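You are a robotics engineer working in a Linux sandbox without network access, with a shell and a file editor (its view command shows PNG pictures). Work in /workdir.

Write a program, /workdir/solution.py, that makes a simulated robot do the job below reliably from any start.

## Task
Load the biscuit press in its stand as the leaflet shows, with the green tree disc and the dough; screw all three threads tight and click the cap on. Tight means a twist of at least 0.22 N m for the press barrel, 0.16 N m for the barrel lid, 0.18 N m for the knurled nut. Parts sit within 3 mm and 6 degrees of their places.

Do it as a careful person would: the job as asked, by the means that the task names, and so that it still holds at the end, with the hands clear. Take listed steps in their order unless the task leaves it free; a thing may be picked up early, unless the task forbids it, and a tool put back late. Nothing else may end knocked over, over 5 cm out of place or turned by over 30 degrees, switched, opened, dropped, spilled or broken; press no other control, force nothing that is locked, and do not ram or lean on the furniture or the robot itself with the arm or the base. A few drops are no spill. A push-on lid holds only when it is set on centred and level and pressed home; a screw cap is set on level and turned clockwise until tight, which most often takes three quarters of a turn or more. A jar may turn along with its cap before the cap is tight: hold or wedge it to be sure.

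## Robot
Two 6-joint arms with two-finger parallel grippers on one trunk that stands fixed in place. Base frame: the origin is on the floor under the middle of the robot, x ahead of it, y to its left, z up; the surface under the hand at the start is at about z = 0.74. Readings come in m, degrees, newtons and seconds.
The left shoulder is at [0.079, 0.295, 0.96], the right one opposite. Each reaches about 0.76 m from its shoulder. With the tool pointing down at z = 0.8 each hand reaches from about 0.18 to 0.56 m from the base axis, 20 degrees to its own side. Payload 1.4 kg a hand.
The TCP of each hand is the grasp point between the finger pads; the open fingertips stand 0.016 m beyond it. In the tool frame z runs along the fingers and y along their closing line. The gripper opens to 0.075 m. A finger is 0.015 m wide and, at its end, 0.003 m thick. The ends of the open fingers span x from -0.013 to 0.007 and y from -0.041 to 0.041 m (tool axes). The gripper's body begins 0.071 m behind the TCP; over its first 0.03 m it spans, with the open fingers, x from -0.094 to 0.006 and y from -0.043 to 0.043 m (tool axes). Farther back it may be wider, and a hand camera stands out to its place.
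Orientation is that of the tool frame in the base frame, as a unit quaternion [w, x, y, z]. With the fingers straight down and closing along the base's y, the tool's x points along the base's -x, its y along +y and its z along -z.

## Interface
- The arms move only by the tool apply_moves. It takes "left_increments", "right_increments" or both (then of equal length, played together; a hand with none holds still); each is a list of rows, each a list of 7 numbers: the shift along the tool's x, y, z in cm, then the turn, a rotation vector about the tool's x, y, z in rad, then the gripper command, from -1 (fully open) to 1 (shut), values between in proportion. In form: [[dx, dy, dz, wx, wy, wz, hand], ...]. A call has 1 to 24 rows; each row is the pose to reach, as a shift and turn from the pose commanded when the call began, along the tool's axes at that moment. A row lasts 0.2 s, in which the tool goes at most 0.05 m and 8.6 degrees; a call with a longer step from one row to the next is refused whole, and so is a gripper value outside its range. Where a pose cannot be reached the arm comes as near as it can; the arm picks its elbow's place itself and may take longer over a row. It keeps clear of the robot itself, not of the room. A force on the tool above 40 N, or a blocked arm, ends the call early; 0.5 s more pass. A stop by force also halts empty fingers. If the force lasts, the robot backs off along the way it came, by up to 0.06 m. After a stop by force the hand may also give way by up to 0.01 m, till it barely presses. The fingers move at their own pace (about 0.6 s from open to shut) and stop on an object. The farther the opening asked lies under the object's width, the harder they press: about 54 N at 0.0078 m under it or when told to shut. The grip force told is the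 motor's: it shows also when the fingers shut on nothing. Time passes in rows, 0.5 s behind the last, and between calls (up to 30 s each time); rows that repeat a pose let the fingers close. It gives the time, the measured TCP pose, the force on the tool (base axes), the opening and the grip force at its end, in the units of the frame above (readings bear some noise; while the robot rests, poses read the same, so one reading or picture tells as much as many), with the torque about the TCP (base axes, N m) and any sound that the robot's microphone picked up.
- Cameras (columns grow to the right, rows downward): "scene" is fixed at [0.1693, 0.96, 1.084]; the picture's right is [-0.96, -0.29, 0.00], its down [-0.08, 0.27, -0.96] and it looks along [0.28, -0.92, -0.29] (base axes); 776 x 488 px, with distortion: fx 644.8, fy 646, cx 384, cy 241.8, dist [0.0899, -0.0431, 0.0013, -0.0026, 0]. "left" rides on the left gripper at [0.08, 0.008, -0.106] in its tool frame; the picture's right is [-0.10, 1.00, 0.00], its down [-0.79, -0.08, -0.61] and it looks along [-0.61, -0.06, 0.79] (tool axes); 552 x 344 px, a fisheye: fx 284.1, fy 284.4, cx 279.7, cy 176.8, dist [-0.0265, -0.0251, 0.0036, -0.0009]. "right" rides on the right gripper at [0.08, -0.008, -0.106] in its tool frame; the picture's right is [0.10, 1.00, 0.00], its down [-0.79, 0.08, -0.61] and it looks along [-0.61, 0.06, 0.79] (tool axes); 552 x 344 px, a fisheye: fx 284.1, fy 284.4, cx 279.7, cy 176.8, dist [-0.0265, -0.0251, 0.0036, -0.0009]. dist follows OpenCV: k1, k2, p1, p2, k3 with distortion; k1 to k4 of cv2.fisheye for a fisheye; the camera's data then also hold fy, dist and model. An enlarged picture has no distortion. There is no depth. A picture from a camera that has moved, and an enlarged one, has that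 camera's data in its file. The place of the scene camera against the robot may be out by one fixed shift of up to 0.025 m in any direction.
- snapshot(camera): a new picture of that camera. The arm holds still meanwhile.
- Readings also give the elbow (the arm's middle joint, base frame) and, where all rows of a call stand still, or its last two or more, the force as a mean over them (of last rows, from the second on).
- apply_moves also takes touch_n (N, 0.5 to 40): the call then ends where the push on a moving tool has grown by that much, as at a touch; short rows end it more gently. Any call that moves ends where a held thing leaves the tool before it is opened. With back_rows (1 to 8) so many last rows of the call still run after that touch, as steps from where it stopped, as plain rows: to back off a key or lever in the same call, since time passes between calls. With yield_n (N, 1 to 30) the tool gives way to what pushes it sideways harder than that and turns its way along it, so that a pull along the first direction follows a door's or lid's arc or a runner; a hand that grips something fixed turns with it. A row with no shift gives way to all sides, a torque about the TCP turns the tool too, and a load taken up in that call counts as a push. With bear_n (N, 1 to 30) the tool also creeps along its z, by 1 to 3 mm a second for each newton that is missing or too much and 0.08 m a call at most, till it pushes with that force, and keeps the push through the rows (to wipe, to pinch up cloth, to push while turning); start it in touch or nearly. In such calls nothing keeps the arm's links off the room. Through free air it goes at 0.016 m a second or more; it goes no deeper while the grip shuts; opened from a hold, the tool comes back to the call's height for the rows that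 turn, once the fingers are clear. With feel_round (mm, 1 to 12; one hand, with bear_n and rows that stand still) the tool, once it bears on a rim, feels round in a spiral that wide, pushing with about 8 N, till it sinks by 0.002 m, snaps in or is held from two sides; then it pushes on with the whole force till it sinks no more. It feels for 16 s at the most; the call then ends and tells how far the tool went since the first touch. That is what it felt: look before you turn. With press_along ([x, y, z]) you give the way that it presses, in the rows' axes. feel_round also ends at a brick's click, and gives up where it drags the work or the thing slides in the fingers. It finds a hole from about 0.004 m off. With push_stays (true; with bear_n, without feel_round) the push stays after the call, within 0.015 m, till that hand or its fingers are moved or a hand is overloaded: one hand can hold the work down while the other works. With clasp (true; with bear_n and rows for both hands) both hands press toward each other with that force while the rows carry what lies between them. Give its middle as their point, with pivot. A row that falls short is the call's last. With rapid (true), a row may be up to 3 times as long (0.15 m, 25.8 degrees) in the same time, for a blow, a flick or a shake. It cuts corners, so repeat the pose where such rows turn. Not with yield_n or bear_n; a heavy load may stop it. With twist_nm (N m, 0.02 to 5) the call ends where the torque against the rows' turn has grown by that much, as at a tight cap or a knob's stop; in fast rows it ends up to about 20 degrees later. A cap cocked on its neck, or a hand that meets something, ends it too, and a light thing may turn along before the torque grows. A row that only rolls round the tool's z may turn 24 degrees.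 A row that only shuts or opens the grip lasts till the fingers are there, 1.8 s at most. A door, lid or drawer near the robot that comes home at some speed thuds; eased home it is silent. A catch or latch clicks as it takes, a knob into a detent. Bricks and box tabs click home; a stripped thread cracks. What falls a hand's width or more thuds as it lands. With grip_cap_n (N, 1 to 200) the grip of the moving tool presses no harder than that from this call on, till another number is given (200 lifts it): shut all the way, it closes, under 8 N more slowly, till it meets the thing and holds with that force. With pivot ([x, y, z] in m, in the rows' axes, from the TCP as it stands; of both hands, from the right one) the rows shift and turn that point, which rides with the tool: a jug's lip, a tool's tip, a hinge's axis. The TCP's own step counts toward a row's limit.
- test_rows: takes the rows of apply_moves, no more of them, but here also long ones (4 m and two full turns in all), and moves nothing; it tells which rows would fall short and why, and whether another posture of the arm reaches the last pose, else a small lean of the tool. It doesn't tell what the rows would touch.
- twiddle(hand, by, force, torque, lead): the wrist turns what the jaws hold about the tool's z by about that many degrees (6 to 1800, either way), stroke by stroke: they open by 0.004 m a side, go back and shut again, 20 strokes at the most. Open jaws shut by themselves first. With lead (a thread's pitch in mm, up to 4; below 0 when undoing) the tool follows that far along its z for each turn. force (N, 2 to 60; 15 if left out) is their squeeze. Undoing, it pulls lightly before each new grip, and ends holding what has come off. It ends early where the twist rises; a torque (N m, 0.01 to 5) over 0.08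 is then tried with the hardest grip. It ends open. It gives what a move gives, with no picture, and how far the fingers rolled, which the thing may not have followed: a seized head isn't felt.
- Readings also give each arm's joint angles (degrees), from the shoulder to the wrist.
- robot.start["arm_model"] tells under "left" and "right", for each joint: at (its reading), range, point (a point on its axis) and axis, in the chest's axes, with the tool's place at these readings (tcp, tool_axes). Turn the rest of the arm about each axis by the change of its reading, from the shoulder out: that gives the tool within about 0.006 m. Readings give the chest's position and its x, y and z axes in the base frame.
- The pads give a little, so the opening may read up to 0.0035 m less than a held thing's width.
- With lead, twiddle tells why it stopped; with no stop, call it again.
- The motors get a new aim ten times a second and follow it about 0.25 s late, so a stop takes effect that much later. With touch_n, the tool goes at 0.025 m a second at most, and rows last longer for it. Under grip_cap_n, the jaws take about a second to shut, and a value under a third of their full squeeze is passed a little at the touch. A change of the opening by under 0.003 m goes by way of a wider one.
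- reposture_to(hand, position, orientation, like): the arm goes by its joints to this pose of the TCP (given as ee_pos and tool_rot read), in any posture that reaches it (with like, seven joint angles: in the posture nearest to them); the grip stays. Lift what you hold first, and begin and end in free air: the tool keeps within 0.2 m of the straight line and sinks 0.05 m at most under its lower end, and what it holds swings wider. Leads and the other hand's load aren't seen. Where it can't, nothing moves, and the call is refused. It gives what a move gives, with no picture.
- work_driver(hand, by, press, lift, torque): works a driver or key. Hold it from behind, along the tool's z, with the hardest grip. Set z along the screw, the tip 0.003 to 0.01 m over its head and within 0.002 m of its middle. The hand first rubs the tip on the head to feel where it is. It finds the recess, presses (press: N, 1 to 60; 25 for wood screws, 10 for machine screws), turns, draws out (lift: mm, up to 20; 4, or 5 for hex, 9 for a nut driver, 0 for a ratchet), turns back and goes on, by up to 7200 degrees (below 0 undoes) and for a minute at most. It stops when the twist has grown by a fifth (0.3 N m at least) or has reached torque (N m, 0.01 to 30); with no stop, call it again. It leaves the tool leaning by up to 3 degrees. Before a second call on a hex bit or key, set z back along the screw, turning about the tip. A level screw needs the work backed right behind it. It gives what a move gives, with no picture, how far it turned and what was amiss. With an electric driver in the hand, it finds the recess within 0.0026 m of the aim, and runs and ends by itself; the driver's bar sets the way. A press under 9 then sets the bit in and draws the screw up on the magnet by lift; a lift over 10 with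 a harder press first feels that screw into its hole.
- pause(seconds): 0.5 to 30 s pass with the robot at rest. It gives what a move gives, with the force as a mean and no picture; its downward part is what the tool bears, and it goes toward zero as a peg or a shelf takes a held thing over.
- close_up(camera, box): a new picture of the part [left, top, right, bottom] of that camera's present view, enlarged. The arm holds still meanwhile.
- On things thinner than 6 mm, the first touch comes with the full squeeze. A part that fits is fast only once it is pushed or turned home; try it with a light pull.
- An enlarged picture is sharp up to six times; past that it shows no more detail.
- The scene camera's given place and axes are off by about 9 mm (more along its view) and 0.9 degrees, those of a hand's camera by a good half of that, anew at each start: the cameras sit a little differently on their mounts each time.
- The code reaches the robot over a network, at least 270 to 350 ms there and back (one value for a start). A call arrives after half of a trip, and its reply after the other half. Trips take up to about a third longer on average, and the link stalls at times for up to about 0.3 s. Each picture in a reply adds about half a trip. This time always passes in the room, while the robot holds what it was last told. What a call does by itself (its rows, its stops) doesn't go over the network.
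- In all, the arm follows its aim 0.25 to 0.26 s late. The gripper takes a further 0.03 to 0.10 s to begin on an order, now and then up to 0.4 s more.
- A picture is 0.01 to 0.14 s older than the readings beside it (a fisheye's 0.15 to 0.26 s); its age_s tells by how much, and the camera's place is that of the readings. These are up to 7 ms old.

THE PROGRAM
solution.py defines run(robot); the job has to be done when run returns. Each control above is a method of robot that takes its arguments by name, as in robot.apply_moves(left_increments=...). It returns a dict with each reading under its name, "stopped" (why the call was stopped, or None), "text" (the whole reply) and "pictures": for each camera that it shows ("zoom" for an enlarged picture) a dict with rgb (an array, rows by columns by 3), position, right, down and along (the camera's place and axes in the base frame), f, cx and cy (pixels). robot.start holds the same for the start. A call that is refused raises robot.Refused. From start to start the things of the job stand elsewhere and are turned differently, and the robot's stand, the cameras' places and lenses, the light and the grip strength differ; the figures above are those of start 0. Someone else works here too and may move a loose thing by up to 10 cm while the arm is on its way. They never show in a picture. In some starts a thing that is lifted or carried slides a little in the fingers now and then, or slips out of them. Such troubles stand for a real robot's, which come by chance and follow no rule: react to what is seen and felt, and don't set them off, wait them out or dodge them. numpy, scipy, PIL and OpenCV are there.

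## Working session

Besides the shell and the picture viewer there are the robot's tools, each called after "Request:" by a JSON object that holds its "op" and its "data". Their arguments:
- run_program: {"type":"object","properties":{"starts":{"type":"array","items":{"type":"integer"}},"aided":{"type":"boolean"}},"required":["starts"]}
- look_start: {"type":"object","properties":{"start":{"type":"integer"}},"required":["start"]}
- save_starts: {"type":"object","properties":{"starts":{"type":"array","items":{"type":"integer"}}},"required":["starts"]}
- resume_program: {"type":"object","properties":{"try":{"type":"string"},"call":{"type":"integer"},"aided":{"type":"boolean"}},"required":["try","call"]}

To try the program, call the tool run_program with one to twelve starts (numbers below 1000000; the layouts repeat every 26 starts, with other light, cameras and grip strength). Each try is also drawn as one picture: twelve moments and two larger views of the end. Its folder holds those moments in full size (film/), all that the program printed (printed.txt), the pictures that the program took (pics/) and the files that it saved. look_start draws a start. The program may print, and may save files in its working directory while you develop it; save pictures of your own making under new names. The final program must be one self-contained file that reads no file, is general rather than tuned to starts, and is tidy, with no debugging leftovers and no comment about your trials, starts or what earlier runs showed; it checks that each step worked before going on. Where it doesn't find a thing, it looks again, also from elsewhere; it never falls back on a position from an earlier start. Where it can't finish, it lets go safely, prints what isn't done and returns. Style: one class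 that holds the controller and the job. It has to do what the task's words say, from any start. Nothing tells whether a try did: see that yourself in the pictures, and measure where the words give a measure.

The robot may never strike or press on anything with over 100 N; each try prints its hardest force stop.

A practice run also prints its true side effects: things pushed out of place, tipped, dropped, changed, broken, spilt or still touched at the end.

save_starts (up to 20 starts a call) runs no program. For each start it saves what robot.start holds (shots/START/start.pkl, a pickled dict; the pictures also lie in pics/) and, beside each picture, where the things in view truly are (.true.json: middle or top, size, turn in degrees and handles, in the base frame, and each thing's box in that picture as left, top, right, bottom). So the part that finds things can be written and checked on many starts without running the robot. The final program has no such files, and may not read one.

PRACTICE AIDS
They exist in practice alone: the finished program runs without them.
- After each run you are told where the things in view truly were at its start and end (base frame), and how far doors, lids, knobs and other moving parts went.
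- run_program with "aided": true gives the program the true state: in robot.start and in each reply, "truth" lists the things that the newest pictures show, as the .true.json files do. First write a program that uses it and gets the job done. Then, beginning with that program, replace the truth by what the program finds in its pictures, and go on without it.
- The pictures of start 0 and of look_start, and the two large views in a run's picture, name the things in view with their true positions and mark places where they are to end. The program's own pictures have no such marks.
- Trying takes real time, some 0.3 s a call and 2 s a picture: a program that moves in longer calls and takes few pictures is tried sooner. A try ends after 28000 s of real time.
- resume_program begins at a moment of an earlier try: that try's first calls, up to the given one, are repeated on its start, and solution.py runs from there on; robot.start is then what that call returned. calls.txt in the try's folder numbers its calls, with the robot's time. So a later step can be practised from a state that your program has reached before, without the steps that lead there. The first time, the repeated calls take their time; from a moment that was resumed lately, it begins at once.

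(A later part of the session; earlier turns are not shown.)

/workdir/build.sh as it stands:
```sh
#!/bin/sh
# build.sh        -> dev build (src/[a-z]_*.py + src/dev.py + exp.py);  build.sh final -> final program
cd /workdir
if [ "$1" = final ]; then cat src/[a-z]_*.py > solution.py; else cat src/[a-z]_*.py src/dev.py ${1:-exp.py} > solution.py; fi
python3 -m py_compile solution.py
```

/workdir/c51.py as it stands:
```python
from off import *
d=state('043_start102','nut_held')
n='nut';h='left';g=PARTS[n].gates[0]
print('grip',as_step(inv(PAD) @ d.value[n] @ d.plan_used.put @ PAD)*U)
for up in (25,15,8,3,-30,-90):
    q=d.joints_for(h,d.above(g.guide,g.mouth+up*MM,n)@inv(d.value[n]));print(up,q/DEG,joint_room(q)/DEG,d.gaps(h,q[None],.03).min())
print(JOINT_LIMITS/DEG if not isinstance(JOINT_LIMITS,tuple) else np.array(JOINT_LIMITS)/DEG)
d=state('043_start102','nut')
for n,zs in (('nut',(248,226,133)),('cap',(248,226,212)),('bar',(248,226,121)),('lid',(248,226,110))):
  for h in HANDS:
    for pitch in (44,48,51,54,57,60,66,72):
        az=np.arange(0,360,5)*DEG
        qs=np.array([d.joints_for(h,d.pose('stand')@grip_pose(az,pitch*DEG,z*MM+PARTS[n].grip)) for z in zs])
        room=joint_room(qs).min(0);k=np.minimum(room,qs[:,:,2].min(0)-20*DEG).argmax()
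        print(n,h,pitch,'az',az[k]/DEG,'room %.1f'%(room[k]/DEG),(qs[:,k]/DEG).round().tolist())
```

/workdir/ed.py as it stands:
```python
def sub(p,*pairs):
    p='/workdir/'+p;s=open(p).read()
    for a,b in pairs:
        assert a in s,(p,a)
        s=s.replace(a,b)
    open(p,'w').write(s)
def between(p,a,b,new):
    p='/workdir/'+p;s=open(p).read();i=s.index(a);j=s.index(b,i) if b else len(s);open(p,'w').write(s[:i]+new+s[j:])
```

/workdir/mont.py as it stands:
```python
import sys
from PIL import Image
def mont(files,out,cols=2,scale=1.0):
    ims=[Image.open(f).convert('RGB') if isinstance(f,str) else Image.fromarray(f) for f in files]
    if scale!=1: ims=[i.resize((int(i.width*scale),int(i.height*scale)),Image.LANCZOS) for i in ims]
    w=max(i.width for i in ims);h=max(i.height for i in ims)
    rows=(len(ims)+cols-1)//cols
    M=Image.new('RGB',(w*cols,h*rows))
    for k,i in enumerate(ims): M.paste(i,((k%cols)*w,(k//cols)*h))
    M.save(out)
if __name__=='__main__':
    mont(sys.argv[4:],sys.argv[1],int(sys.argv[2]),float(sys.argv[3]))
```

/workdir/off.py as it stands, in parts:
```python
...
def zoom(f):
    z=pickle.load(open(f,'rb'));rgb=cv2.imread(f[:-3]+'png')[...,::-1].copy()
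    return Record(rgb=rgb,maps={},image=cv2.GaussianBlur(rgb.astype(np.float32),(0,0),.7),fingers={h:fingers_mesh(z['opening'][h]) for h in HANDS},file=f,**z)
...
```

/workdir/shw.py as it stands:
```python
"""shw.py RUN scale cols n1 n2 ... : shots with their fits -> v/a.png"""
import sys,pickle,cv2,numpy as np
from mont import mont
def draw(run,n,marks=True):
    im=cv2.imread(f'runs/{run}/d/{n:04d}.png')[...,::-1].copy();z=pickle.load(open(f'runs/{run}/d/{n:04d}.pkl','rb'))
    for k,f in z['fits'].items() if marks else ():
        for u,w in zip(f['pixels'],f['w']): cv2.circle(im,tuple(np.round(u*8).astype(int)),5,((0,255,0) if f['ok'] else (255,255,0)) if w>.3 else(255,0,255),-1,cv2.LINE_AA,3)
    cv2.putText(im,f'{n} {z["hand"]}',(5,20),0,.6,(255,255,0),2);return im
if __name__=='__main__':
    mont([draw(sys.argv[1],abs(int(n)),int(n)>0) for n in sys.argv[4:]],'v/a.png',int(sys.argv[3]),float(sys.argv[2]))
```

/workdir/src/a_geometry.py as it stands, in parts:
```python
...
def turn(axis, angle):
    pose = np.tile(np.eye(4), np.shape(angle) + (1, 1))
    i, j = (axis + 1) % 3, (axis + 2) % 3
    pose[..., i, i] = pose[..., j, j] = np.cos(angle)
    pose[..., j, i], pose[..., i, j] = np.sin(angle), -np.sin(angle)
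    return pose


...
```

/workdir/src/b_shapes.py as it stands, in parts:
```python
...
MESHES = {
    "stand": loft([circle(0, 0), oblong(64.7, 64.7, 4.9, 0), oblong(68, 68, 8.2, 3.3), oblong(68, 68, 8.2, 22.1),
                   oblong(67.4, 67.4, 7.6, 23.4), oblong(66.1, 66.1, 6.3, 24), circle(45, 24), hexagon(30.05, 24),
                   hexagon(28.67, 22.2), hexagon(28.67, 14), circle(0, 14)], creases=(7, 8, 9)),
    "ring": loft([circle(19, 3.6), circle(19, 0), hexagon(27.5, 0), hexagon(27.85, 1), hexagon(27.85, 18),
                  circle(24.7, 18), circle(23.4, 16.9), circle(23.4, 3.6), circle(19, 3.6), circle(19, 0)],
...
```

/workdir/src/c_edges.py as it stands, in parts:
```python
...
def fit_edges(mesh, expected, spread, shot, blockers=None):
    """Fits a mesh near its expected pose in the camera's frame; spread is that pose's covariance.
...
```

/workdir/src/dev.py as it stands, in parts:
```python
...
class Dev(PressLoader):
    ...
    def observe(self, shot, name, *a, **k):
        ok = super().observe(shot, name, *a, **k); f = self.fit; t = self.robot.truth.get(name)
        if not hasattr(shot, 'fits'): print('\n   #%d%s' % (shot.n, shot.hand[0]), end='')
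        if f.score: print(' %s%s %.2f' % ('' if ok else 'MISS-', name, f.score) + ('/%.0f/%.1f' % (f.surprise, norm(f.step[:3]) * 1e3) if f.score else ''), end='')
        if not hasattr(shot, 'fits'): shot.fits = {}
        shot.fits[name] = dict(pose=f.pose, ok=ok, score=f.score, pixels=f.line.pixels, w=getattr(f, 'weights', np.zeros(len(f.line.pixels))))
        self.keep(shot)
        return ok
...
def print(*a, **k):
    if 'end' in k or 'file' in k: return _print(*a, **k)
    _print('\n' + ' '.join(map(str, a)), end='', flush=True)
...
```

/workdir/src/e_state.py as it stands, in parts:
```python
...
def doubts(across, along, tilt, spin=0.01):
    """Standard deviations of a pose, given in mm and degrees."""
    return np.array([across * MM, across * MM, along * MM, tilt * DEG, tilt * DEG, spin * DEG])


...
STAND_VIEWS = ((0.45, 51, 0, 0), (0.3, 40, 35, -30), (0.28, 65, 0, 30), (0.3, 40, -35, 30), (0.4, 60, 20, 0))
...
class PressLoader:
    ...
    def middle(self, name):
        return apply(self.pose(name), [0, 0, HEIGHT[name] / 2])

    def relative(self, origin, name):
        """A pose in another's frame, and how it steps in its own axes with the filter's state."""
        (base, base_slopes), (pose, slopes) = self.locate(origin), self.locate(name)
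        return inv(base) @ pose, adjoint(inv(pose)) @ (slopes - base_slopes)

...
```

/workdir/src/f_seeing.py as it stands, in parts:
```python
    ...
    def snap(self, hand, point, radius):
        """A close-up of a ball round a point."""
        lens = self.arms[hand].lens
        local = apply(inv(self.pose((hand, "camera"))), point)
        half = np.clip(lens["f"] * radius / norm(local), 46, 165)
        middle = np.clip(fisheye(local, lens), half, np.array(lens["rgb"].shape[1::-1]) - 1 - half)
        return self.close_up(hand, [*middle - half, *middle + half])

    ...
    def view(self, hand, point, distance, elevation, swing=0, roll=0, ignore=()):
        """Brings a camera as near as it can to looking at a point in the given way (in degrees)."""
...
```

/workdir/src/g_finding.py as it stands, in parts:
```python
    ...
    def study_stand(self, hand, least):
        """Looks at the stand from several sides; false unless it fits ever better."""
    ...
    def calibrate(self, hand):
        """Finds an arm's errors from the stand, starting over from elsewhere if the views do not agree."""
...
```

```bash
cd /workdir && cat > /tmp/p.py <<'E'
from ed import *
between('src/g_finding.py','    def study_stand(','    def calibrate(','''    def study_stand(self, hand, least):
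        """Looks at the stand from several sides; true if it fits ever better, and worse when given a quarter turn."""
        seen = 0
        for tried, style in enumerate(cycle(STAND_VIEWS)):
            if self.view(hand, self.middle("stand"), *style, ignore=["stand"]):
                shot = self.snap(hand, self.middle("stand"), 0.125 if seen else 0.17)
                seen += self.observe(shot, "stand", least + 0.04 * seen)
                if seen == 4:
                    pose, spread = self.relative((hand, "camera"), "stand")[0], np.diag(doubts(1, 1, 0.3, 0.3) ** 2)
                    fits = [fit_edges(MESHES["stand"], pose @ turn(Z, yaw), spread, shot) for yaw in (0, np.pi / 2)]
                    return fits[0].score > fits[1].score
            if tried > 2 * seen:
                return False

''')
E
PYTHONPATH=. python3 /tmp/p.py; ./build.sh; cat > c52.py <<'E'
from off import *
import re
for run in sorted(glob.glob('runs/0[34]*')):
    out=[]
    for f in sorted(glob.glob(run+'/d/00[0-6]*.pkl')):
        z=zoom(f)
        if list(z.fits)==['stand'] and z.fits['stand']['ok']:
            pose=inv(z.camera)@z.poses['stand'];sp=np.diag(doubts(1,1,.3,.3)**2)
            out.append('%.2f/%.2f'%tuple(fit_edges(MESHES['stand'],pose@turn(Z,y),sp,z).score for y in (0,np.pi/2)))
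    if out: print(run,*out)
E
export OMP_NUM_THREADS=1 OPENBLAS_NUM_THREADS=1; python3 c52.py; sed -i 's/d.above(g.guide,/d.above(g,/; /^d=state(.043_start102.,.nut.)$/,$d' c51.py; python3 c51.py
```

```text
runs/030_start1 0.72/0.52 0.76/0.55 0.74/0.52 0.72/0.48 0.80/0.54 0.68/0.45 0.76/0.53 0.72/0.47 0.45/0.39
runs/031_start4 0.71/0.51 0.76/0.54 0.78/0.56 0.80/0.53 0.77/0.56 0.79/0.54 0.82/0.52 0.81/0.55 0.79/0.55
runs/033_start4 0.73/0.54 0.76/0.57 0.82/0.58 0.80/0.53 0.75/0.52 0.78/0.54 0.83/0.54 0.81/0.57 0.80/0.56
runs/035_start30 0.67/0.51 0.71/0.54 0.72/0.46 0.63/0.45 0.74/0.51 0.79/0.53 0.75/0.50 0.79/0.56 0.81/0.57
runs/036_start101 0.70/0.43 0.65/0.44 0.77/0.50 0.59/0.37 0.77/0.51 0.66/0.44 0.83/0.53 0.65/0.43 0.76/0.51
runs/036_start90 0.66/0.49 0.60/0.42 0.74/0.49 0.72/0.49 0.70/0.47 0.77/0.56 0.80/0.56 0.77/0.55 0.78/0.54
runs/039_start90 0.66/0.49 0.60/0.43 0.71/0.49 0.71/0.50 0.73/0.48 0.77/0.58 0.81/0.56 0.78/0.55 0.78/0.54
runs/042_start101 0.67/0.43 0.64/0.44 0.76/0.50 0.59/0.38 0.78/0.53 0.66/0.43 0.82/0.55 0.65/0.43 0.78/0.53
runs/042_start102 0.41/0.38
runs/043_start102 0.67/0.48 0.60/0.43 0.71/0.47 0.73/0.50 0.76/0.49 0.82/0.57 0.83/0.53 0.89/0.58 0.85/0.58
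grip [ 1.67 -0.    0.61 -0.    0.05  0.  ]
25 [23.88 46.79 49.67 28.96 86.97  3.19] 29.665691730456757 0.023577352985739708
15 [23.89 47.58 49.82 29.02 86.99  3.16] 29.8206832961442 0.013911287300288677
8 [23.9  48.55 48.97 29.9  87.02  3.14] 28.97176725110485 0.0075258538126945496
3 [23.9  48.36 50.46 28.6  87.02  3.14] 30.458274890347475 0.003849743865430355
-30 [23.94 51.24 50.71 28.48 87.09  3.07] 30.71378646668417 0.004169778898358345
-90 [23.96 53.41 59.75 18.27 87.14  3.05] 39.75442115410942 0.00020730029791593552
[[-100.  -85.   20.  -88.    8. -118.]
 [ 125.  118.  172.   88.  172.  118.]]
```

Request:
{"op": "run_program", "data": {"starts": [128,103,116], "aided": true}}

```text
start 128: the program ran to its end; ended at 1260 s after 576 calls; force stops 0; side effects: none; picture: runs/044_start128/film.png
truly, at the start (base frame, m): filling stand middle [0.634, 0.028, 0.752], turned 34.0 degrees; disc ring middle [0.431, -0.069, 0.749], turned 37.0 degrees; tree disc middle [0.659, 0.283, 0.76], turned -110.0 degrees; chilled dough roll middle [0.531, 0.445, 0.772], turned 172.0 degrees; press plunger middle [0.463, 0.125, 0.807], turned -102.0 degrees; finger bar middle [0.672, -0.389, 0.744], turned -39.0 degrees; press barrel middle [0.392, 0.225, 0.785], turned 14.0 degrees; barrel lid middle [0.376, -0.171, 0.757], turned 10.0 degrees; knurled nut middle [0.452, -0.203, 0.746], turned 63.0 degrees; push cap middle [0.385, -0.29, 0.753], turned 115.0 degrees; dough coaster middle [0.45, 0.375, 0.743], turned -90.0 degrees; heart disc middle [0.632, 0.209, 0.76], turned -110.0 degrees; disc rest middle [0.659, 0.283, 0.749], turned -110.0 degrees
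truly, at the end (base frame, m): filling stand middle [0.571, 0.054, 0.752], turned 32.0 degrees; disc ring middle [0.58, 0.003, 0.793], turned 52.0 degrees; tree disc middle [0.578, 0.005, 0.793], turned -130.0 degrees; chilled dough roll middle [0.615, -0.024, 0.779], turned -99.0 degrees; press plunger middle [0.693, -0.084, 0.758], turned -140.0 degrees; finger bar middle [0.672, -0.389, 0.744], turned -39.0 degrees; press barrel middle [0.614, -0.024, 0.782], turned -99.0 degrees; barrel lid middle [0.655, -0.055, 0.769], turned -131.0 degrees; knurled nut middle [0.452, -0.203, 0.746], turned 63.0 degrees; push cap middle [0.385, -0.29, 0.753], turned 115.0 degrees; dough coaster middle [0.45, 0.375, 0.743], turned -90.0 degrees
calls 576 pics 133 real 959 in calls 894

start 103: the program ran to its end; ended at 1038 s after 458 calls; force stops 0; side effects: none; picture: runs/044_start103/film.png
truly, at the start (base frame, m): filling stand middle [0.543, 0.035, 0.752], turned -133.0 degrees; disc ring middle [0.375, 0.113, 0.749], turned -58.0 degrees; tree disc middle [0.598, 0.315, 0.76], turned -73.0 degrees; chilled dough roll middle [0.386, 0.261, 0.772], turned -76.0 degrees; press plunger middle [0.29, -0.238, 0.807], turned -110.0 degrees; finger bar middle [0.548, -0.229, 0.744], turned 16.0 degrees; press barrel middle [0.3, 0.239, 0.785], turned 60.0 degrees; barrel lid middle [0.332, -0.041, 0.757], turned -116.0 degrees; knurled nut middle [0.507, -0.311, 0.746], turned -149.0 degrees; push cap middle [0.381, -0.125, 0.753], turned 96.0 degrees; dough coaster middle [0.35, 0.425, 0.743], turned -90.0 degrees; heart disc middle [0.621, 0.241, 0.76], turned -73.0 degrees; disc rest middle [0.598, 0.315, 0.749], turned -73.0 degrees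; star disc middle [0.575, 0.39, 0.76], turned -73.0 degrees
truly, at the end (base frame, m): filling stand middle [0.543, 0.035, 0.752], turned -133.0 degrees; disc ring middle [0.543, 0.036, 0.763], turned -73.0 degrees; tree disc middle [0.544, 0.034, 0.765], turned -76.0 degrees; chilled dough roll middle [0.386, 0.261, 0.772], turned -76.0 degrees; press plunger middle [0.29, -0.238, 0.807], turned -110.0 degrees; finger bar middle [0.549, -0.231, 0.744], turned 15.0 degrees; press barrel middle [0.521, -0.202, 0.763], turned 111.0 degrees; barrel lid middle [0.332, -0.041, 0.757], turned -116.0 degrees; knurled nut middle [0.507, -0.311, 0.746], turned -149.0 degrees; push cap middle [0.381, -0.125, 0.753], turned 96.0 degrees; dough coaster middle [0.35, 0.425, 0.743], turned -90.0 degrees; star disc middle [0.575, 0.39, 0.76], turned -73.0 degrees; disc rest middle [0.598, 0.315, 0.749], turned -73.0 degrees
calls 458 pics 112 real 587 in calls 530

start 116: the program ran to its end; ended at 1308 s after 610 calls; force stops 0; side effects: none; picture: runs/044_start116/film.png
truly, at the start (base frame, m): filling stand middle [0.527, 0.046, 0.752], turned 35.0 degrees; disc ring middle [0.242, 0.108, 0.749], turned -139.0 degrees; tree disc middle [0.338, 0.245, 0.76], turned -38.0 degrees; chilled dough roll middle [0.36, -0.042, 0.772], turned 122.0 degrees; press plunger middle [0.519, -0.13, 0.807], turned 11.0 degrees; finger bar middle [0.754, -0.304, 0.744], turned 64.0 degrees; press barrel middle [0.5, 0.213, 0.785], turned -54.0 degrees; barrel lid middle [0.529, -0.243, 0.757], turned 101.0 degrees; knurled nut middle [0.685, -0.214, 0.746], turned 110.0 degrees; push cap middle [0.406, -0.152, 0.753], turned -76.0 degrees; heart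 disc middle [0.4, 0.197, 0.76], turned -38.0 degrees; disc rest middle [0.338, 0.245, 0.749], turned -38.0 degrees; star disc middle [0.277, 0.294, 0.76], turned -38.0 degrees; dough coaster middle [0.159, 0.194, 0.743], turned -45.0 degrees; biscuit press leaflet middle [0.644, 0.32, 0.873], turned -48.0 degrees
truly, at the end (base frame, m): filling stand middle [0.527, 0.046, 0.752], turned 35.0 degrees; disc ring middle [0.527, 0.046, 0.763], turned 153.0 degrees; chilled dough roll middle [0.528, 0.046, 0.795], turned 147.0 degrees; press plunger middle [0.528, 0.046, 0.895], turned 26.0 degrees; finger bar middle [0.528, 0.046, 0.863], turned 135.0 degrees; press barrel middle [0.527, 0.046, 0.808], turned 97.0 degrees; barrel lid middle [0.527, 0.046, 0.861], turned -56.0 degrees; knurled nut middle [0.527, 0.046, 0.873], turned 123.0 degrees; push cap middle [0.528, 0.046, 0.964], turned -51.0 degrees; star disc middle [0.277, 0.294, 0.76], turned -38.0 degrees; disc rest middle [0.338, 0.245, 0.749], turned -38.0 degrees; heart disc middle [0.4, 0.197, 0.76], turned -38.0 degrees; dough coaster middle [0.159, 0.194, 0.743], turned -45.0 degrees; biscuit press leaflet middle [0.644, 0.32, 0.873], turned -48.0 degrees
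calls 610 pics 157 real 1118 in calls 1001
```

```bash
cd /workdir; ./lq 044_start128 | cut -c1-200; ./lg 044_start128 | sed -n '/checkpoint lid_held/,$p' | cut -c1-200 | head -150
```

```text
 #11 wide left stand ring disc barrel dough plunger lid bar nut cap
 #22 wide left ring disc barrel dough plunger lid bar nut cap
 #37 wide left barrel bar
 #43 wide left bar
 #62 wide right bar
== checkpoint ring call 67 time 115.2 real 98
PICK ring right cost 3.5 pitch 49 at [432.99 -68.49 740. ] tilt 0 
LOWER ring stand False [0.6 0.1 10.4] true [4. 4.] [4.2 3.7 4.2] lean 0.9 grip [0.5 0.1 -0.5 0.2 -0. -0. ] [-6.0, -2.9, 1.4]
LOWER ring stand True [0.5 0.6 9.1] true [0. 0.] [0.3 0.2 2.9] lean 0.3 grip [0.5 0.1 -0.6 0.2 -0.1 -0. ] [-0.3, 1.1, 0.7]
>> ring foot [0.3 0.1 13.9] lean 0.2 yaw -0.3 stand [634.8 28.1] 34.1 TRUE [0. 0. 14.] 34.0 0 [0.634, 0.028] 34.0
== checkpoint disc call 110 time 197.7 real 160
PICK disc left cost 4.1 pitch 45 at [659.15 284.3 758.77] tilt 0 
LOWER disc ring True [0. 0.4 7.5] true [2. 0.] [2.4 0. 1. ] lean 0.6 grip [-0.8 -0.1 0.3 -0.2 0.3 0.1] [-3.4, 1.5, 1.7]
>> disc foot [0.7 -0.4 18. ] lean 0.5 yaw -0.0 stand [634.5 27.9] 34.0 TRUE [1. 0. 17.5] -136.0 0 [0.634, 0.028] 34.0
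== checkpoint barrel call 142 time 263.1 real 204
PICK barrel right cost 0.0 pitch 50 at [392.69 225.61 740.03] tilt 0 
LOWER barrel ring True [0.6 0.4 5.9] true [0. 1.] [0.3 0.9 0.9] lean 0.1 grip [-0.1 -0.3 -0.3 0.1 -0.8 0.1] [0.2, -1.2, -0.3]
 #268 twist 0.15 0.24 0.53
>> barrel foot [0.3 0. 23. ] lean 0.2 yaw -0.0 stand [634.5 28.3] 34.1 TRUE [0. 0. 23.] 147.0 0 [0.634, 0.028] 34.0
== checkpoint dough call 276 time 534.4 real 439
PICK dough left cost 0.8 pitch 55 at [532.15 446.75 740. ] tilt 0 
LOWER dough barrel True [1. 0.4 47.5] true [0. 0.] [1.1 1.2 -3.5] lean 0.9 grip [-0.3 0.6 0.4 -0.5 -0. 0.4] [0.5, -1.1, -0.4]
>> dough foot [0.6 -0.5 22.6] lean 0.5 yaw -0.2 stand [634.4 28.1] 34.0 TRUE [0. 1. 22.5] 145.0 0 [0.634, 0.028] 34.0
== checkpoint plunger call 310 time 608.0 real 485
PICK plunger left cost 0.0 pitch 55 at [464.21 125.61 740.03] tilt 0 
LOWER plunger barrel True [-0.6 0.5 25.9] true [2. 0.] [1.3 1.3 -1. ] lean 0.9 grip [0.3 0.1 -0.3 0. 0.1 -0. ] [-2.4, 0.5, 1.0]
>> plunger foot [0.5 -0.8 88.2] lean 0.1 yaw -0.3 stand [634.4 28.3] 34.0 TRUE [0. 0. 87.5] -109.0 0 [0.634, 0.028] 34.0
== checkpoint lid call 342 time 671.8 real 532
PICK lid left cost 1.5 pitch 56 at [376.44 -170.92 739.98] tilt 0 
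LOWER lid plunger True [-0.7 0.5 101.3] true [0. 1.] [-0.6 1.3 -0.8] lean 0.4 grip [0.8 -0. 0.1 0.2 -0. -0.3] [-0.4, 0.4, 0.7]
LOWER lid barrel True [-0.2 -0.6 4.3] true [-1. 0.] [-0.3 -1. -0.1] lean 0.2 grip [0.7 -0. 0.2 0.2 -0. -0.3] [-1.4, 2.0, 1.9]
 #432 twist 0.24 0.20 0.21 0.29 0.28 0.29 0.34 0.10
Stopped: the lid does not come tight. Not done: lid, bar, nut, cap.

== checkpoint lid_held call 358 time 709.1 real 550
   #361l plunger 0.91/0/0.2 lid 0.83/0/1.7
   #362r plunger 0.85/0/0.6 lid 0.80/0/0.5 s4.3 s1.7 s1.6
   #366l plunger 0.95/0/0.2 lid 0.82/0/0.2
   #367r plunger 0.82/0/0.7 lid 0.81/0/0.9
LOWER lid plunger True [ -0.7   0.5 101.3] true [0. 1.] [-0.6  1.3 -0.8] lean 0.4 grip [ 0.8 -0.   0.1  0.2 -0.  -0.3] [-0.4, 0.4, 0.7]
   #379l stand 0.90/1/0.9 barrel 0.42/1/1.1 lid 0.81/0/0.1
   #380r barrel 0.40/1/1.3 lid 0.79/0/0.4 s2.6
   #382l stand 0.91/0/0.4 barrel 0.47/0/0.9 lid 0.77/0/0.1
   #383r lid 0.75/1/0.7
LOWER lid barrel True [-0.2 -0.6  4.3] true [-1.  0.] [-0.3 -1.  -0.1] lean 0.2 grip [ 0.7 -0.   0.2  0.2 -0.  -0.3] [-1.4, 2.0, 1.9]
   #385 turn 40 dz -1.8 twist 0.08 w 16.8 top 110.8 pad [  0.3  -0.4 136.4] [-3.4, 1.1, 1.8]
   #389 turn 85 dz -2.4 twist 0.09 w 53.2 top 110.5 pad [  0.2  -0.8 115.9] [-4.5, 1.0, 2.0]
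   #390r lid 0.61/0/0.4
   #394 turn 85 dz -2.3 twist 0.12 w 53.4 top 109.5 pad [  0.5   0.3 114.6] [-5.3, -0.4, 2.5]
   #398 turn 85 dz -2.5 twist 0.09 w 54.0 top 108.8 pad [  0.2   0.3 113.7] [-6.2, 0.9, 3.7]
   #399r lid 0.62/1/0.9
   #403 turn 85 dz -2.0 twist 0.09 w 54.1 top 107.9 pad [  0.1   0.6 113.1] [0.4, -0.7, 2.6]
   #407 turn 85 dz -2.6 twist 0.09 w 53.6 top 107.2 pad [  0.2  -0.1 113. ] [-6.8, -0.1, 3.9]
   #408r lid 0.56/0/0.4
   #412 turn 85 dz -2.1 twist 0.12 w 53.4 top 106.4 pad [ -0.3   0.  111.1] [-3.7, 0.3, 2.1]
   #416 turn 85 dz -2.5 twist 0.13 w 53.6 top 105.7 pad [ -0.7   0.9 110.7] [-3.4, -0.2, 3.6]
   #417r lid 0.54/1/0.7
   #421 turn 85 dz -2.3 twist 0.07 w 53.8 top 105.2 pad [ -1.2   1.  109.6] [-4.9, 1.7, 3.5]
   #425 turn 85 dz -2.5 twist 0.10 w 53.8 top 104.5 pad [ -0.4  -0.3 109.3] [-6.3, 1.3, 4.8]
   #426r lid 0.57/1/1.9
   #430 apply_moves stopped in row 22 (left hand): the torque grew by the amount asked; the commanded pose is now the measured one 
   #430 turn 83 dz -1.1 twist 0.05 w 53.8 top 104.0 pad [  0.4  -3.1 110.3] [0.2, 0.7, 1.9]
   #431r lid 0.54/3/1.4
   #432 turn 1 dz -1.9 twist 0.24 w 53.8 top 103.0 pad [ -0.5  -0.3 108.3] [-0.9, -1.8, 3.9]
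   #433 turn 1 dz -0.3 twist 0.20 w 53.8 top 103.0 pad [ -0.8  -0.3 108. ] [-2.5, -0.8, 5.1]
   #434 turn 3 dz 0.0 twist 0.21 w 53.8 top 103.0 pad [ -0.5  -0.3 108. ] [-3.1, -0.8, 5.4]
   #435 turn 2 dz -0.1 twist 0.29 w 53.8 top 103.0 pad [ -0.5  -0.4 108. ] [-3.3, -1.4, 5.3]
   #436 turn 2 dz 0.1 twist 0.28 w 53.8 top 103.0 pad [ -0.5  -0.7 108.1] [-5.8, -0.1, 5.0]
   #437 turn 2 dz 0.0 twist 0.29 w 53.8 top 103.0 pad [  0.   -0.6 108.1] [-3.3, -2.0, 4.0]
   #438 turn 2 dz -20.1 twist 0.34 w 53.8 top 103.0 pad [-11.1   1.9  87.8] [-0.5, -0.5, 6.6]
   #439 turn 1 dz 57.8 twist 0.10 w 53.8 top 103.0 pad [-56.8  27.1 146.9] [9.2, -5.8, 4.6]
   #444 turn 84 dz -16.5 twist 0.08 w 0.3 top 103.0 pad [-5.8  5.9 89.5] [-5.1, 1.7, 0.7]
   #445r MISS-lid 0.05/0/0.6
   #449 turn 84 dz -16.9 twist 0.07 w 0.0 top 103.3 pad [-6.5  6.5 89.9] [-4.5, 0.5, 0.5]
   #453 turn 84 dz -18.5 twist 0.05 w 0.0 top 103.3 pad [-6.3  7.2 90.2] [-4.1, 0.2, 0.4]
   #454r MISS-lid 0.07/0/1.4
   #458 turn 84 dz -20.0 twist 0.11 w 0.2 top 103.3 pad [-6.8  7.1 89.9] [-5.0, 0.9, 0.8]
   #462 turn 84 dz -17.2 twist 0.09 w 0.0 top 103.3 pad [-7.   6.5 90.1] [-3.3, -0.3, 0.5]
   #463r MISS-lid 0.08/0/1.2
   #467 turn 84 dz -19.9 twist 0.16 w 0.1 top 103.3 pad [-7.   7.5 89.8] [-6.3, 0.9, 1.3]
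   #471 turn 84 dz -20.5 twist 0.10 w 0.0 top 103.3 pad [-7.3  6.8 89.8] [-5.9, 0.6, 0.7]
   #472r MISS-lid 0.10/1/3.0
   #476 turn 84 dz -20.4 twist 0.15 w 0.0 top 103.3 pad [-6.5  6.8 89.3] [-6.6, 0.8, 0.4]
   #480 turn 84 dz -20.2 twist 0.07 w 0.1 top 103.3 pad [-6.7  7.2 89.9] [-3.9, 0.2, 0.2]
   #481r MISS-lid 0.10/1/3.3
   #485 turn 84 dz -20.1 twist 0.07 w 0.0 top 103.3 pad [-6.5  7.6 89.9] [-3.0, 0.6, 0.2]
   #489 turn 84 dz -21.3 twist 0.10 w 0.1 top 103.3 pad [-6.7  7.3 89.7] [-4.2, 1.0, 1.3]
   #490r MISS-lid 0.09/0/1.6
   #494 turn 84 dz -21.1 twist 0.08 w 0.1 top 103.3 pad [-4.7  6.3 89.1] [-5.8, 1.4, 1.1]
   #498 turn 84 dz -20.8 twist 0.03 w 0.2 top 103.3 pad [-5.5  6.7 89.9] [-1.0, 0.5, 0.0]
   #499r MISS-lid 0.11/3/4.7
   #503 turn 84 dz -18.2 twist 0.03 w 0.0 top 103.3 pad [-6.4  6.8 89.9] [2.0, -0.8, 0.6]
   #507 turn 84 dz -19.0 twist 0.02 w 0.1 top 103.3 pad [-6.2  8.2 90.1] [3.1, -0.5, 0.9]
   #508r MISS-lid 0.14/2/4.7
   #512 turn 84 dz -16.7 twist -0.02 w 0.1 top 103.3 pad [-6.9  7.3 90. ] [2.8, -0.4, 1.1]
   #516 turn 84 dz -20.4 twist 0.11 w 0.0 top 103.3 pad [-5.9  7.1 89.1] [-5.5, 0.9, 1.0]
   #517r MISS-lid 0.08/1/2.4
   #521 turn 84 dz -20.4 twist 0.10 w 0.0 top 103.3 pad [-7.3  6.8 89.2] [-5.5, 1.6, 0.2]
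   #525 turn 84 dz -20.5 twist 0.09 w 0.0 top 103.3 pad [-7.2  8.3 89.1] [-4.3, 0.4, 0.6]
   #526r MISS-lid 0.10/1/3.6
   #530 turn 84 dz -20.5 twist 0.08 w 0.0 top 103.3 pad [-7.1  7.6 89.4] [-2.6, 0.1, 0.8]
   #534 turn 84 dz -19.3 twist 0.02 w 0.0 top 103.3 pad [-6.4  6.7 89.7] [1.6, -0.9, 0.1]
   #535r MISS-lid 0.08/1/2.7
   #539 turn 84 dz -19.7 twist 0.09 w 0.0 top 103.3 pad [-5.9  9.4 89.1] [-3.5, 0.2, -0.8]
   #543 turn 83 dz -24.4 twist 0.08 w 0.1 top 103.3 pad [-5.4 10.6 86.4] [-3.6, 0.1, 0.9]
   #544r MISS-lid 0.14/5/8.7
   #548 turn 84 dz -26.5 twist 0.03 w 0.0 top 103.3 pad [-8.4  8.5 84.6] [-3.6, 0.5, 0.7]
   #552 turn 84 dz -28.7 twist 0.06 w 0.2 top 103.3 pad [-9.3  9.2 84.1] [-2.2, 0.5, -0.4]
   #553r MISS-lid 0.14/0/2.2
   #557 turn 84 dz -27.4 twist 0.09 w 0.0 top 103.3 pad [-9.8  8.6 83.1] [-4.7, 0.7, 0.7]
   #561 turn 84 dz -25.4 twist 0.12 w 0.1 top 103.3 pad [-9.9  7.8 83.4] [-5.4, 1.6, -0.1]
   #562r MISS-lid 0.15/2/4.8
   #566 turn 84 dz -27.8 twist 0.08 w 0.2 top 103.3 pad [-9.4  7.9 83.8] [-4.6, 1.7, 0.7]
   #570 turn 84 dz -25.7 twist 0.14 w 0.0 top 103.3 pad [-8.8  9.7 84.2] [-6.0, 1.4, -0.1]
   #571r MISS-lid 0.14/1/3.7
Stopped: the lid does not come tight. Not done: lid, bar, nut, cap.
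```

```bash
cd /workdir && cat c46.py; python3 c46.py 044_start128 425-444 | cut -c1-260; sed -n 428,445p runs/044_start128/calls.txt; python3 shw.py 044_start128 1 3 426 431 445
```

```text
import sys, pickle, numpy as np
from solution import *
import builtins; print=builtins.print
rows=pickle.load(open('runs/%s/rows.pkl'%sys.argv[1],'rb')); a,b=map(int,sys.argv[2].split('-'))
for r in rows:
    if a<=r['n']<=b:
        h=r['hand']; R=r['reply']
        print(r['n'],h[0],r['by'],len(r['aims']),'aim',(r['aims'][-1]/DEG).round(1),'got',np.array(R[h+'_joint angles']),'p',(np.array(R[h+'_ee_pos'])*1e3).round(1),'aimp',(frames(h,r['aims'][-1])[6][:3,3]*1e3).round(1),'F',R[h+'_force'],R['time'])
425 l drive 12 aim [ 15.3  65.   53.5  22.   48.6 -27.8] got [ 15.5  63.1   0.   52.8  19.5  47.6 -26.9] p [632.5  39.6 849.2] aimp [622.   48.6 819. ] F [-6.3, 1.3, 4.8] 864.0
427 l screw 1 aim [ 15.3  65.   53.5  22.   48.6 -27.8] got [ 15.4  64.3   0.   52.6  21.7  48.  -27.5] p [626.7  44.  833.6] aimp [622.   48.6 819. ] F [-1.0, -0.3, 1.0] 866.0
428 l drive 12 aim [ 33.7  65.6  48.5  24.3 132.1  38.7] got [ 33.3  64.6   0.   49.1  23.6 131.7  38.3] p [634.6  30.7 847.1] aimp [631.6  27.9 840.2] F [-4.6, 2.5, -0.9] 869.5
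429 l screw 1 aim [ 33.6  65.5  48.7  24.1 132.1  38.6] got [ 33.3  64.8   0.   48.6  23.9 131.9  38.5] p [635.1  30.3 848. ] aimp [631.9  28.6 839.9] F [-1.8, 1.2, 0.1] 871.3
430 l drive 22 aim [ 15.2  64.8  53.9  21.8  48.6 -27.8] got [ 16.1  61.5   0.   56.2  16.   49.7 -24.7] p [633.   37.5 849.7] aimp [621.7  49.5 818.6] F [0.2, 0.7, 1.9] 877.7
432 l drive 2 aim [ 15.2  65.6  54.7  22.8  49.8 -27.5] got [ 15.9  62.3   0.   54.5  18.2  49.2 -26.3] p [632.8  39.6 848. ] aimp [614.5  54.  803.1] F [-0.9, -1.8, 3.9] 880.0
433 l drive 2 aim [ 14.9  67.1  51.4  25.9  48.2 -29.6] got [ 15.6  63.1   0.   52.8  19.9  47.9 -27.8] p [632.6  39.7 847.9] aimp [615.5  54.1 803.8] F [-2.5, -0.8, 5.1] 881.3
434 l drive 2 aim [ 14.6  68.9  47.6  29.2  46.7 -31.8] got [ 15.3  65.4   0.   47.8  24.5  45.7 -30.5] p [633.1  40.  848.3] aimp [616.4  54.2 804.6] F [-3.1, -0.8, 5.4] 882.6
435 l drive 2 aim [ 14.4  71.   43.   33.1  45.3 -34.1] got [ 15.   67.1   0.   44.4  27.6  44.3 -32.5] p [633.2  40.1 848.5] aimp [617.4  54.4 805.3] F [-3.3, -1.4, 5.3] 883.9
436 l drive 2 aim [ 14.1  73.7  37.4  37.6  43.9 -36.5] got [ 14.7  70.3   0.   37.6  33.4  42.4 -35.5] p [633.4  40.1 849. ] aimp [618.5  54.5 806. ] F [-5.8, -0.1, 5.0] 885.2
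437 l drive 2 aim [ 13.9  77.4  29.5  43.4  42.6 -39.1] got [ 14.5  73.7   0.   30.4  38.7  41.1 -37.8] p [634.1  40.4 849.3] aimp [619.5  54.7 806.7] F [-3.3, -2.0, 4.0] 886.5
438 l drive 2 aim [ 13.7  84.7  14.5  53.   41.3 -41.7] got [ 14.3  80.9   0.   18.6  49.   39.6 -40.6] p [623.2  43.  830.2] aimp [619.2  55.2 807.4] F [-0.5, -0.5, 6.6] 887.7
439 l drive 2 aim [ 13.4  44.7  95.2  13.3  40.1 -44.6] got [ 13.8  40.8   0.   92.4  -4.6  41.5 -48.8] p [576.8  67.4 882.9] aimp [495.5  85.7 801.4] F [9.2, -5.8, 4.6] 889.4
440 l drive 1 aim [ 14.2  79.3  19.9  47.5  38.3 -41.5] got [ 15.1  80.5   0.   18.4  56.2  34.6 -37.4] p [588.6  31.7 837.4] aimp [626.8  40.4 844.2] F [-5.0, 1.0, 2.6] 891.2
441 l screw 1 aim [ 14.2  79.3  19.9  47.5  38.3 -41.5] got [ 14.6  82.3   0.   15.8  50.   38.3 -40.9] p [622.   37.3 833.6] aimp [626.8  40.4 844.2] F [0.9, -0.9, -1.4] 892.5
442 l drive 14 aim [ 33.8  66.   47.8  24.5 132.2  38.8] got [ 33.6  65.2   0.   48.5  23.6 132.2  38.1] p [634.4  28.6 845.2] aimp [632.3  27.  839.2] F [-4.9, 4.3, 0.8] 896.2
443 l screw 1 aim [ 33.8  66.   48.   24.2 132.2  38.7] got [ 33.6  65.9   0.   47.4  24.7 132.4  38.5] p [633.9  28.1 843. ] aimp [632.1  27.1 838.4] F [-3.3, 3.2, 0.3] 897.7
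444 l drive 22 aim [ 15.3  65.2  53.4  21.9  48.6 -27.8] got [ 15.5  64.    0.   53.8  20.4  49.  -27.4] p [627.4  45.6 829.9] aimp [622.4  48.7 817.6] F [-5.1, 1.7, 0.7] 902.9
428 869.5 s apply_moves
429 871.3 s apply_moves
430 877.7 s apply_moves
431 878.0 s close_up
432 880.0 s apply_moves
433 881.3 s apply_moves
434 882.6 s apply_moves
435 883.9 s apply_moves
436 885.2 s apply_moves
437 886.5 s apply_moves
438 887.7 s apply_moves
439 889.4 s apply_moves
440 891.2 s apply_moves
441 892.5 s apply_moves
442 896.2 s apply_moves
443 897.7 s apply_moves
444 902.9 s apply_moves
445 903.3 s close_up
```

View /workdir/v/a.png

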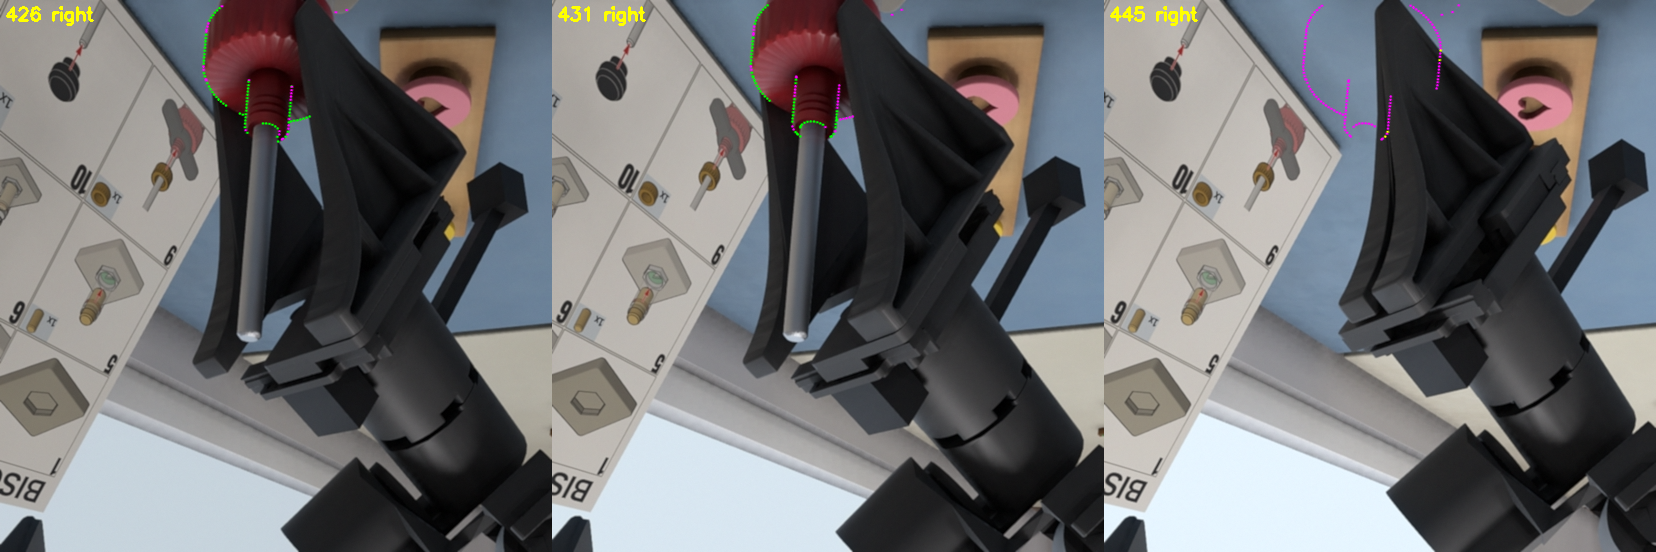

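```bash
cd /workdir && ./lg 044_start103 | sed -n '/checkpoint disc /,$p' | cut -c1-200 | head -90; ./lq 044_start103 | tail -32 | cut -c1-170
```

```text
== checkpoint disc call 98 time 175.6 real 140
   #101l disc 0.85/1/1.9
   #102 wide left
   #103l star 0.83/0/1.5
PICK disc left cost 4.1 pitch 35 at [598.13 316.34 757.51] tilt 0 
   #105l disc 0.92/0/0.7
   #108l disc 0.93/0/0.5 s3.5 s3.9 s1.8
   #113l disc 0.94/0/0.3 s2.5 s1.4
   #116l disc 0.96/0/0.2
   width 0.0433 49.5
== checkpoint disc_held call 118 time 215.9 real 163
   #121l stand 0.78/1/0.4 MISS-ring 0.31/2/0.6 disc 0.93/0/0.8
   #122r stand 0.72/1/1.3 ring 0.66/1/0.6 disc 0.93/0/0.3 s0.9 s1.7
   #125l stand 0.84/0/0.2 ring 0.34/0/0.2 disc 0.85/0/0.1
   #126r stand 0.66/4/0.5 ring 0.49/1/1.0 disc 0.89/2/0.5
LOWER disc ring False [-0.3  0.1  4.8] true [ 4. -2.] [ 3.2 -2.5  2.7] lean 0.9 grip [-0.6  0.1 -0.7  0.6  0.3 -0.4] [-1.0, -0.1, 0.9]
   #130l stand 0.83/1/1.7 ring 0.37/1/0.3 disc 0.69/0/0.4
   #131r stand 0.67/1/0.4 ring 0.54/1/0.6 disc 0.83/0/0.1 s1.3
   #133l stand 0.80/9/1.4 MISS-ring 0.33/1/0.3 disc 0.81/0/0.1
   #134r stand 0.70/0/0.2 ring 0.57/0/0.4 disc 0.80/2/0.6
LOWER disc ring False [-0.5 -0.9  7.7] true [ 1. -3.] [ 0.8 -2.8  2.6] lean 0.3 grip [-0.6  0.  -0.8  0.6  0.3 -0.4] [0.0, 0.7, 0.2]
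   #138l stand 0.82/0/0.8 ring 0.34/1/0.3 disc 0.61/0/0.4
   #139r stand 0.71/0/0.2 ring 0.58/0/0.8 disc 0.84/0/0.2 s1.5
   #141l stand 0.81/2/0.7 ring 0.40/1/0.3 disc 0.77/0/0.2
   #142r stand 0.72/1/0.3 ring 0.61/0/1.0 disc 0.79/2/0.5
LOWER disc ring True [ 0.4 -1.   7.3] true [ 3. -4.] [ 3.3 -2.   2.3] lean 0.8 grip [-0.6  0.  -0.8  0.6  0.3 -0.3] [-3.0, 2.7, 1.8]
   #148l stand 0.78/1/0.9 ring 0.39/1/0.3 MISS-disc 0.10/0/0.8
   #149r stand 0.72/1/0.4 ring 0.65/0/0.7 MISS-disc 0.27/0/0.2
   #152l stand 0.86/1/0.9 ring 0.44/1/0.2 MISS-disc 0.15/0/1.3
   #153r stand 0.80/1/1.1 ring 0.67/1/0.3 disc 0.51/7/7.7
   #156l stand 0.86/1/0.6 ring 0.46/1/0.5 MISS-disc 0.25/7/10.5
   #157r stand 0.79/2/1.4 ring 0.63/1/0.2 disc 0.69/4/8.7
>> disc foot [ 1.6 -0.1 26.1] lean 1.8 yaw -0.2 stand [543.4  35.5] 46.9 TRUE [ 2.  -3.  23.5] -78.0 26 [0.543, 0.035] -133.0
DOES NOT SIT
Trying again: the disc has not settled in its place.
   #161l disc 0.40/5/5.0
   #162 wide left
PICK disc right cost 4.8 pitch 35 at [542.99  34.25 768.91] tilt 4 
   #165r disc 0.38/0/0.4
   #168r disc 0.38/1/0.8 s2.6
   #171r disc 0.41/0/0.6 s2.3 s1.7 s1.9 s3.6
   #176r disc 0.40/1/0.8 s2.0 s3.2 s3.1 s2.1
   #181r disc 0.44/0/0.5 s2.6 s0.9 s3.1 s1.8
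Trying again: the fingers missed the disc.
   #191l stand 0.68/3/3.4 MISS-ring 0.30/0/1.9 MISS-disc 0.15/0/0.3
   #192r stand 0.50/1/1.1 ring 0.43/0/0.2
   #195l stand 0.90/1/1.7 ring 0.42/1/1.9 disc 0.44/1/1.5
   #196r stand 0.85/0/0.6 ring 0.45/2/0.5 MISS-disc 0.17/0/0.9
>> disc foot [-0.   0.6 16.6] lean 1.2 yaw 0.0 stand [543.2  35.6] 46.9 TRUE [-3.   0.  33.5] -124.0 93 [0.543, 0.035] -133.0
== checkpoint barrel call 196 time 373.5 real 267
   #199l barrel 0.55/2/1.9
   #200 wide left
   #201l star 0.84/1/1.7
   #202l coaster 0.50/7/6.3
PICK barrel right cost 0.0 pitch 50 at [300.52 239.8  740.04] tilt 0 
   #206r barrel 0.39/0/0.9
   #209r barrel 0.43/1/0.7 s1.3
   width 0.0439 50.0
== checkpoint barrel_held call 213 time 411.3 real 289
   #216r stand 0.80/0/0.6 ring 0.51/1/0.2 barrel 0.41/0/0.9
   #217l stand 0.75/1/0.8 ring 0.51/2/1.7 barrel 0.40/1/1.4 s3.9 s0.5 s2.0
   #221r stand 0.79/1/0.7 MISS-ring 0.27/1/0.3 barrel 0.42/0/0.3
   #222l stand 0.72/2/0.4 ring 0.37/3/1.6 barrel 0.41/0/1.1
LOWER barrel ring False [-0.   0.   5.7] true [5. 2.] [5.4 1.8 4.2] lean 1.5 grip [-0.3  0.5  0.   0.  -0.7  0. ] [-3.4, -0.8, 1.9]
   #226r stand 0.85/1/1.2 MISS-ring 0.28/2/0.5 barrel 0.44/0/0.3
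   #227l stand 0.70/2/0.3 MISS-ring 0.29/5/0.9 barrel 0.43/1/1.5 s1.8 s3.2 s3.0 s2.1
   #232r stand 0.83/2/1.1 MISS-ring 0.24/1/0.3 barrel 0.43/0/0.1
   #233l stand 0.68/4/0.5 MISS-ring 0.13/1/0.3 barrel 0.41/0/1.2
LOWER barrel ring False [0.5 1.  4.9] true [6. 4.] [6.3 4.3 3.5] lean 1.5 grip [-0.3  0.5  0.1  0.1 -0.7 -0.1] [-1.6, 0.1, 2.4]
   #237r stand 0.86/0/1.1 ring 0.38/3/0.5 barrel 0.45/0/0.3
   #238l stand 0.71/3/0.4 ring 0.44/3/1.0 barrel 0.42/0/0.8 s1.4
   #240r stand 0.83/2/0.9 ring 0.41/3/0.4 barrel 0.45/0/0.1
   #241l stand 0.65/5/0.6 ring 0.48/2/1.7 MISS-barrel 0.24/2/2.7
LOWER barrel ring True [-0.1 -1.4  5.9] true [5. 0.] [5.1 0.9 2.2] lean 1.3 grip [-0.4  0.6  0.3  0.1 -0.7 -0.1] [-1.6, 0.4, 1.1]
   #244 turn 60 dz -1.3 twist 0.08 w 43.9 top 30.7 pad [ 4.1 -4.5 81.9] [2.7, 1.9, 4.7]
   #248 turn 114 dz -20.2 twist 0.05 w 0.2 top 30.2 pad [-10.6  -3.   60.9] [-2.8, -2.5, -0.2]
   #249l stand 0.76/1/0.7 MISS-barrel 0.12/0/0.2
   #253 turn 114 dz -19.9 twist 0.11 w 0.0 top 29.3 pad [-11.6  -1.   60. ] [-2.9, -3.8, -0.8]
   #257 turn 114 dz -21.2 twist 0.09 w 0.0 top 28.3 pad [-12.8  -2.4  58.1] [-3.6, -3.9, 0.0]
   #258l stand 0.76/0/0.5
   #262 turn 114 dz -19.3 twist 0.05 w 0.0 top 27.3 pad [-11.5  -1.8  59.1] [0.6, 0.0, 0.6]
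   #266 turn 114 dz -22.5 twist 0.10 w 0.0 top 26.4 pad [-11.4  -2.4  55.5] [-4.2, -3.9, 0.3]
   #267l stand 0.77/2/1.5
   #271 turn 114 dz -19.4 twist 0.08 w 0.0 top 25.4 pad [-12.2  -3.3  55.6] [-1.9, -3.1, 0.6]
   #275 turn 110 dz -21.7 twist 0.13 w 0.0 top 24.5 pad [-13.1  -3.1  54.9] [-2.5, -4.2, -0.2]
   #276l stand 0.76/1/0.5
   #281 turn 114 dz -17.3 twist 0.01 w 0.3 top 23.6 pad [-11.8  -1.9  54.4] [-0.4, -1.4, 1.1]
   #286 turn 114 dz -21.2 twist 0.15 w 0.0 top 23.2 pad [-12.5  -2.7  52.8] [-3.8, -5.2, 0.0]
   #287l stand 0.75/1/0.5
   #292 turn 114 dz -18.7 twist 0.09 w 0.0 top 23.2 pad [-11.4  -2.6  53.9] [-3.4, -4.8, 0.4]

 #11 wide left stand ring disc barrel dough plunger lid bar nut cap
 #22 wide left ring disc barrel dough plunger lid bar nut cap
 #34 wide left ring barrel dough
== checkpoint ring call 64 time 109.9 real 94
PICK ring right cost 2.6 pitch 35 at [374.65 113.24 740. ] tilt 0 
LOWER ring stand True [-0. -0.6 8.3] true [1. 0.] [1. -0.4 0.2] lean 0.4 grip [-1.1 0.1 0.6 0.1 0. 0.3] [0.2, -0.2, -1.3]
>> ring foot [-1. -0.4 14. ] lean 0.4 yaw -0.3 stand [543.3 35.6] 46.8 TRUE [0. 0. 14.] -73.0 0 [0.543, 0.035] -133.0
== checkpoint disc call 98 time 175.6 real 140
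PICK disc left cost 4.1 pitch 35 at [598.13 316.34 757.51] tilt 0 
LOWER disc ring False [-0.3 0.1 4.8] true [4. -2.] [3.2 -2.5 2.7] lean 0.9 grip [-0.6 0.1 -0.7 0.6 0.3 -0.4] [-1.0, -0.1, 0.9]
LOWER disc ring False [-0.5 -0.9 7.7] true [1. -3.] [0.8 -2.8 2.6] lean 0.3 grip [-0.6 0. -0.8 0.6 0.3 -0.4] [0.0, 0.7, 0.2]
LOWER disc ring True [0.4 -1. 7.3] true [3. -4.] [3.3 -2. 2.3] lean 0.8 grip [-0.6 0. -0.8 0.6 0.3 -0.3] [-3.0, 2.7, 1.8]
>> disc foot [1.6 -0.1 26.1] lean 1.8 yaw -0.2 stand [543.4 35.5] 46.9 TRUE [2. -3. 23.5] -78.0 26 [0.543, 0.035] -133.0
DOES NOT SIT
Trying again: the disc has not settled in its place.
PICK disc right cost 4.8 pitch 35 at [542.99 34.25 768.91] tilt 4 
Trying again: the fingers missed the disc.
>> disc foot [-0. 0.6 16.6] lean 1.2 yaw 0.0 stand [543.2 35.6] 46.9 TRUE [-3. 0. 33.5] -124.0 93 [0.543, 0.035] -133.0
== checkpoint barrel call 196 time 373.5 real 267
PICK barrel right cost 0.0 pitch 50 at [300.52 239.8 740.04] tilt 0 
LOWER barrel ring False [-0. 0. 5.7] true [5. 2.] [5.4 1.8 4.2] lean 1.5 grip [-0.3 0.5 0. 0. -0.7 0. ] [-3.4, -0.8, 1.9]
LOWER barrel ring False [0.5 1. 4.9] true [6. 4.] [6.3 4.3 3.5] lean 1.5 grip [-0.3 0.5 0.1 0.1 -0.7 -0.1] [-1.6, 0.1, 2.4]
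LOWER barrel ring True [-0.1 -1.4 5.9] true [5. 0.] [5.1 0.9 2.2] lean 1.3 grip [-0.4 0.6 0.3 0.1 -0.7 -0.1] [-1.6, 0.4, 1.1]
Stopped: the barrel does not come tight. Not done: barrel, dough, plunger, lid, bar, nut, cap.
```

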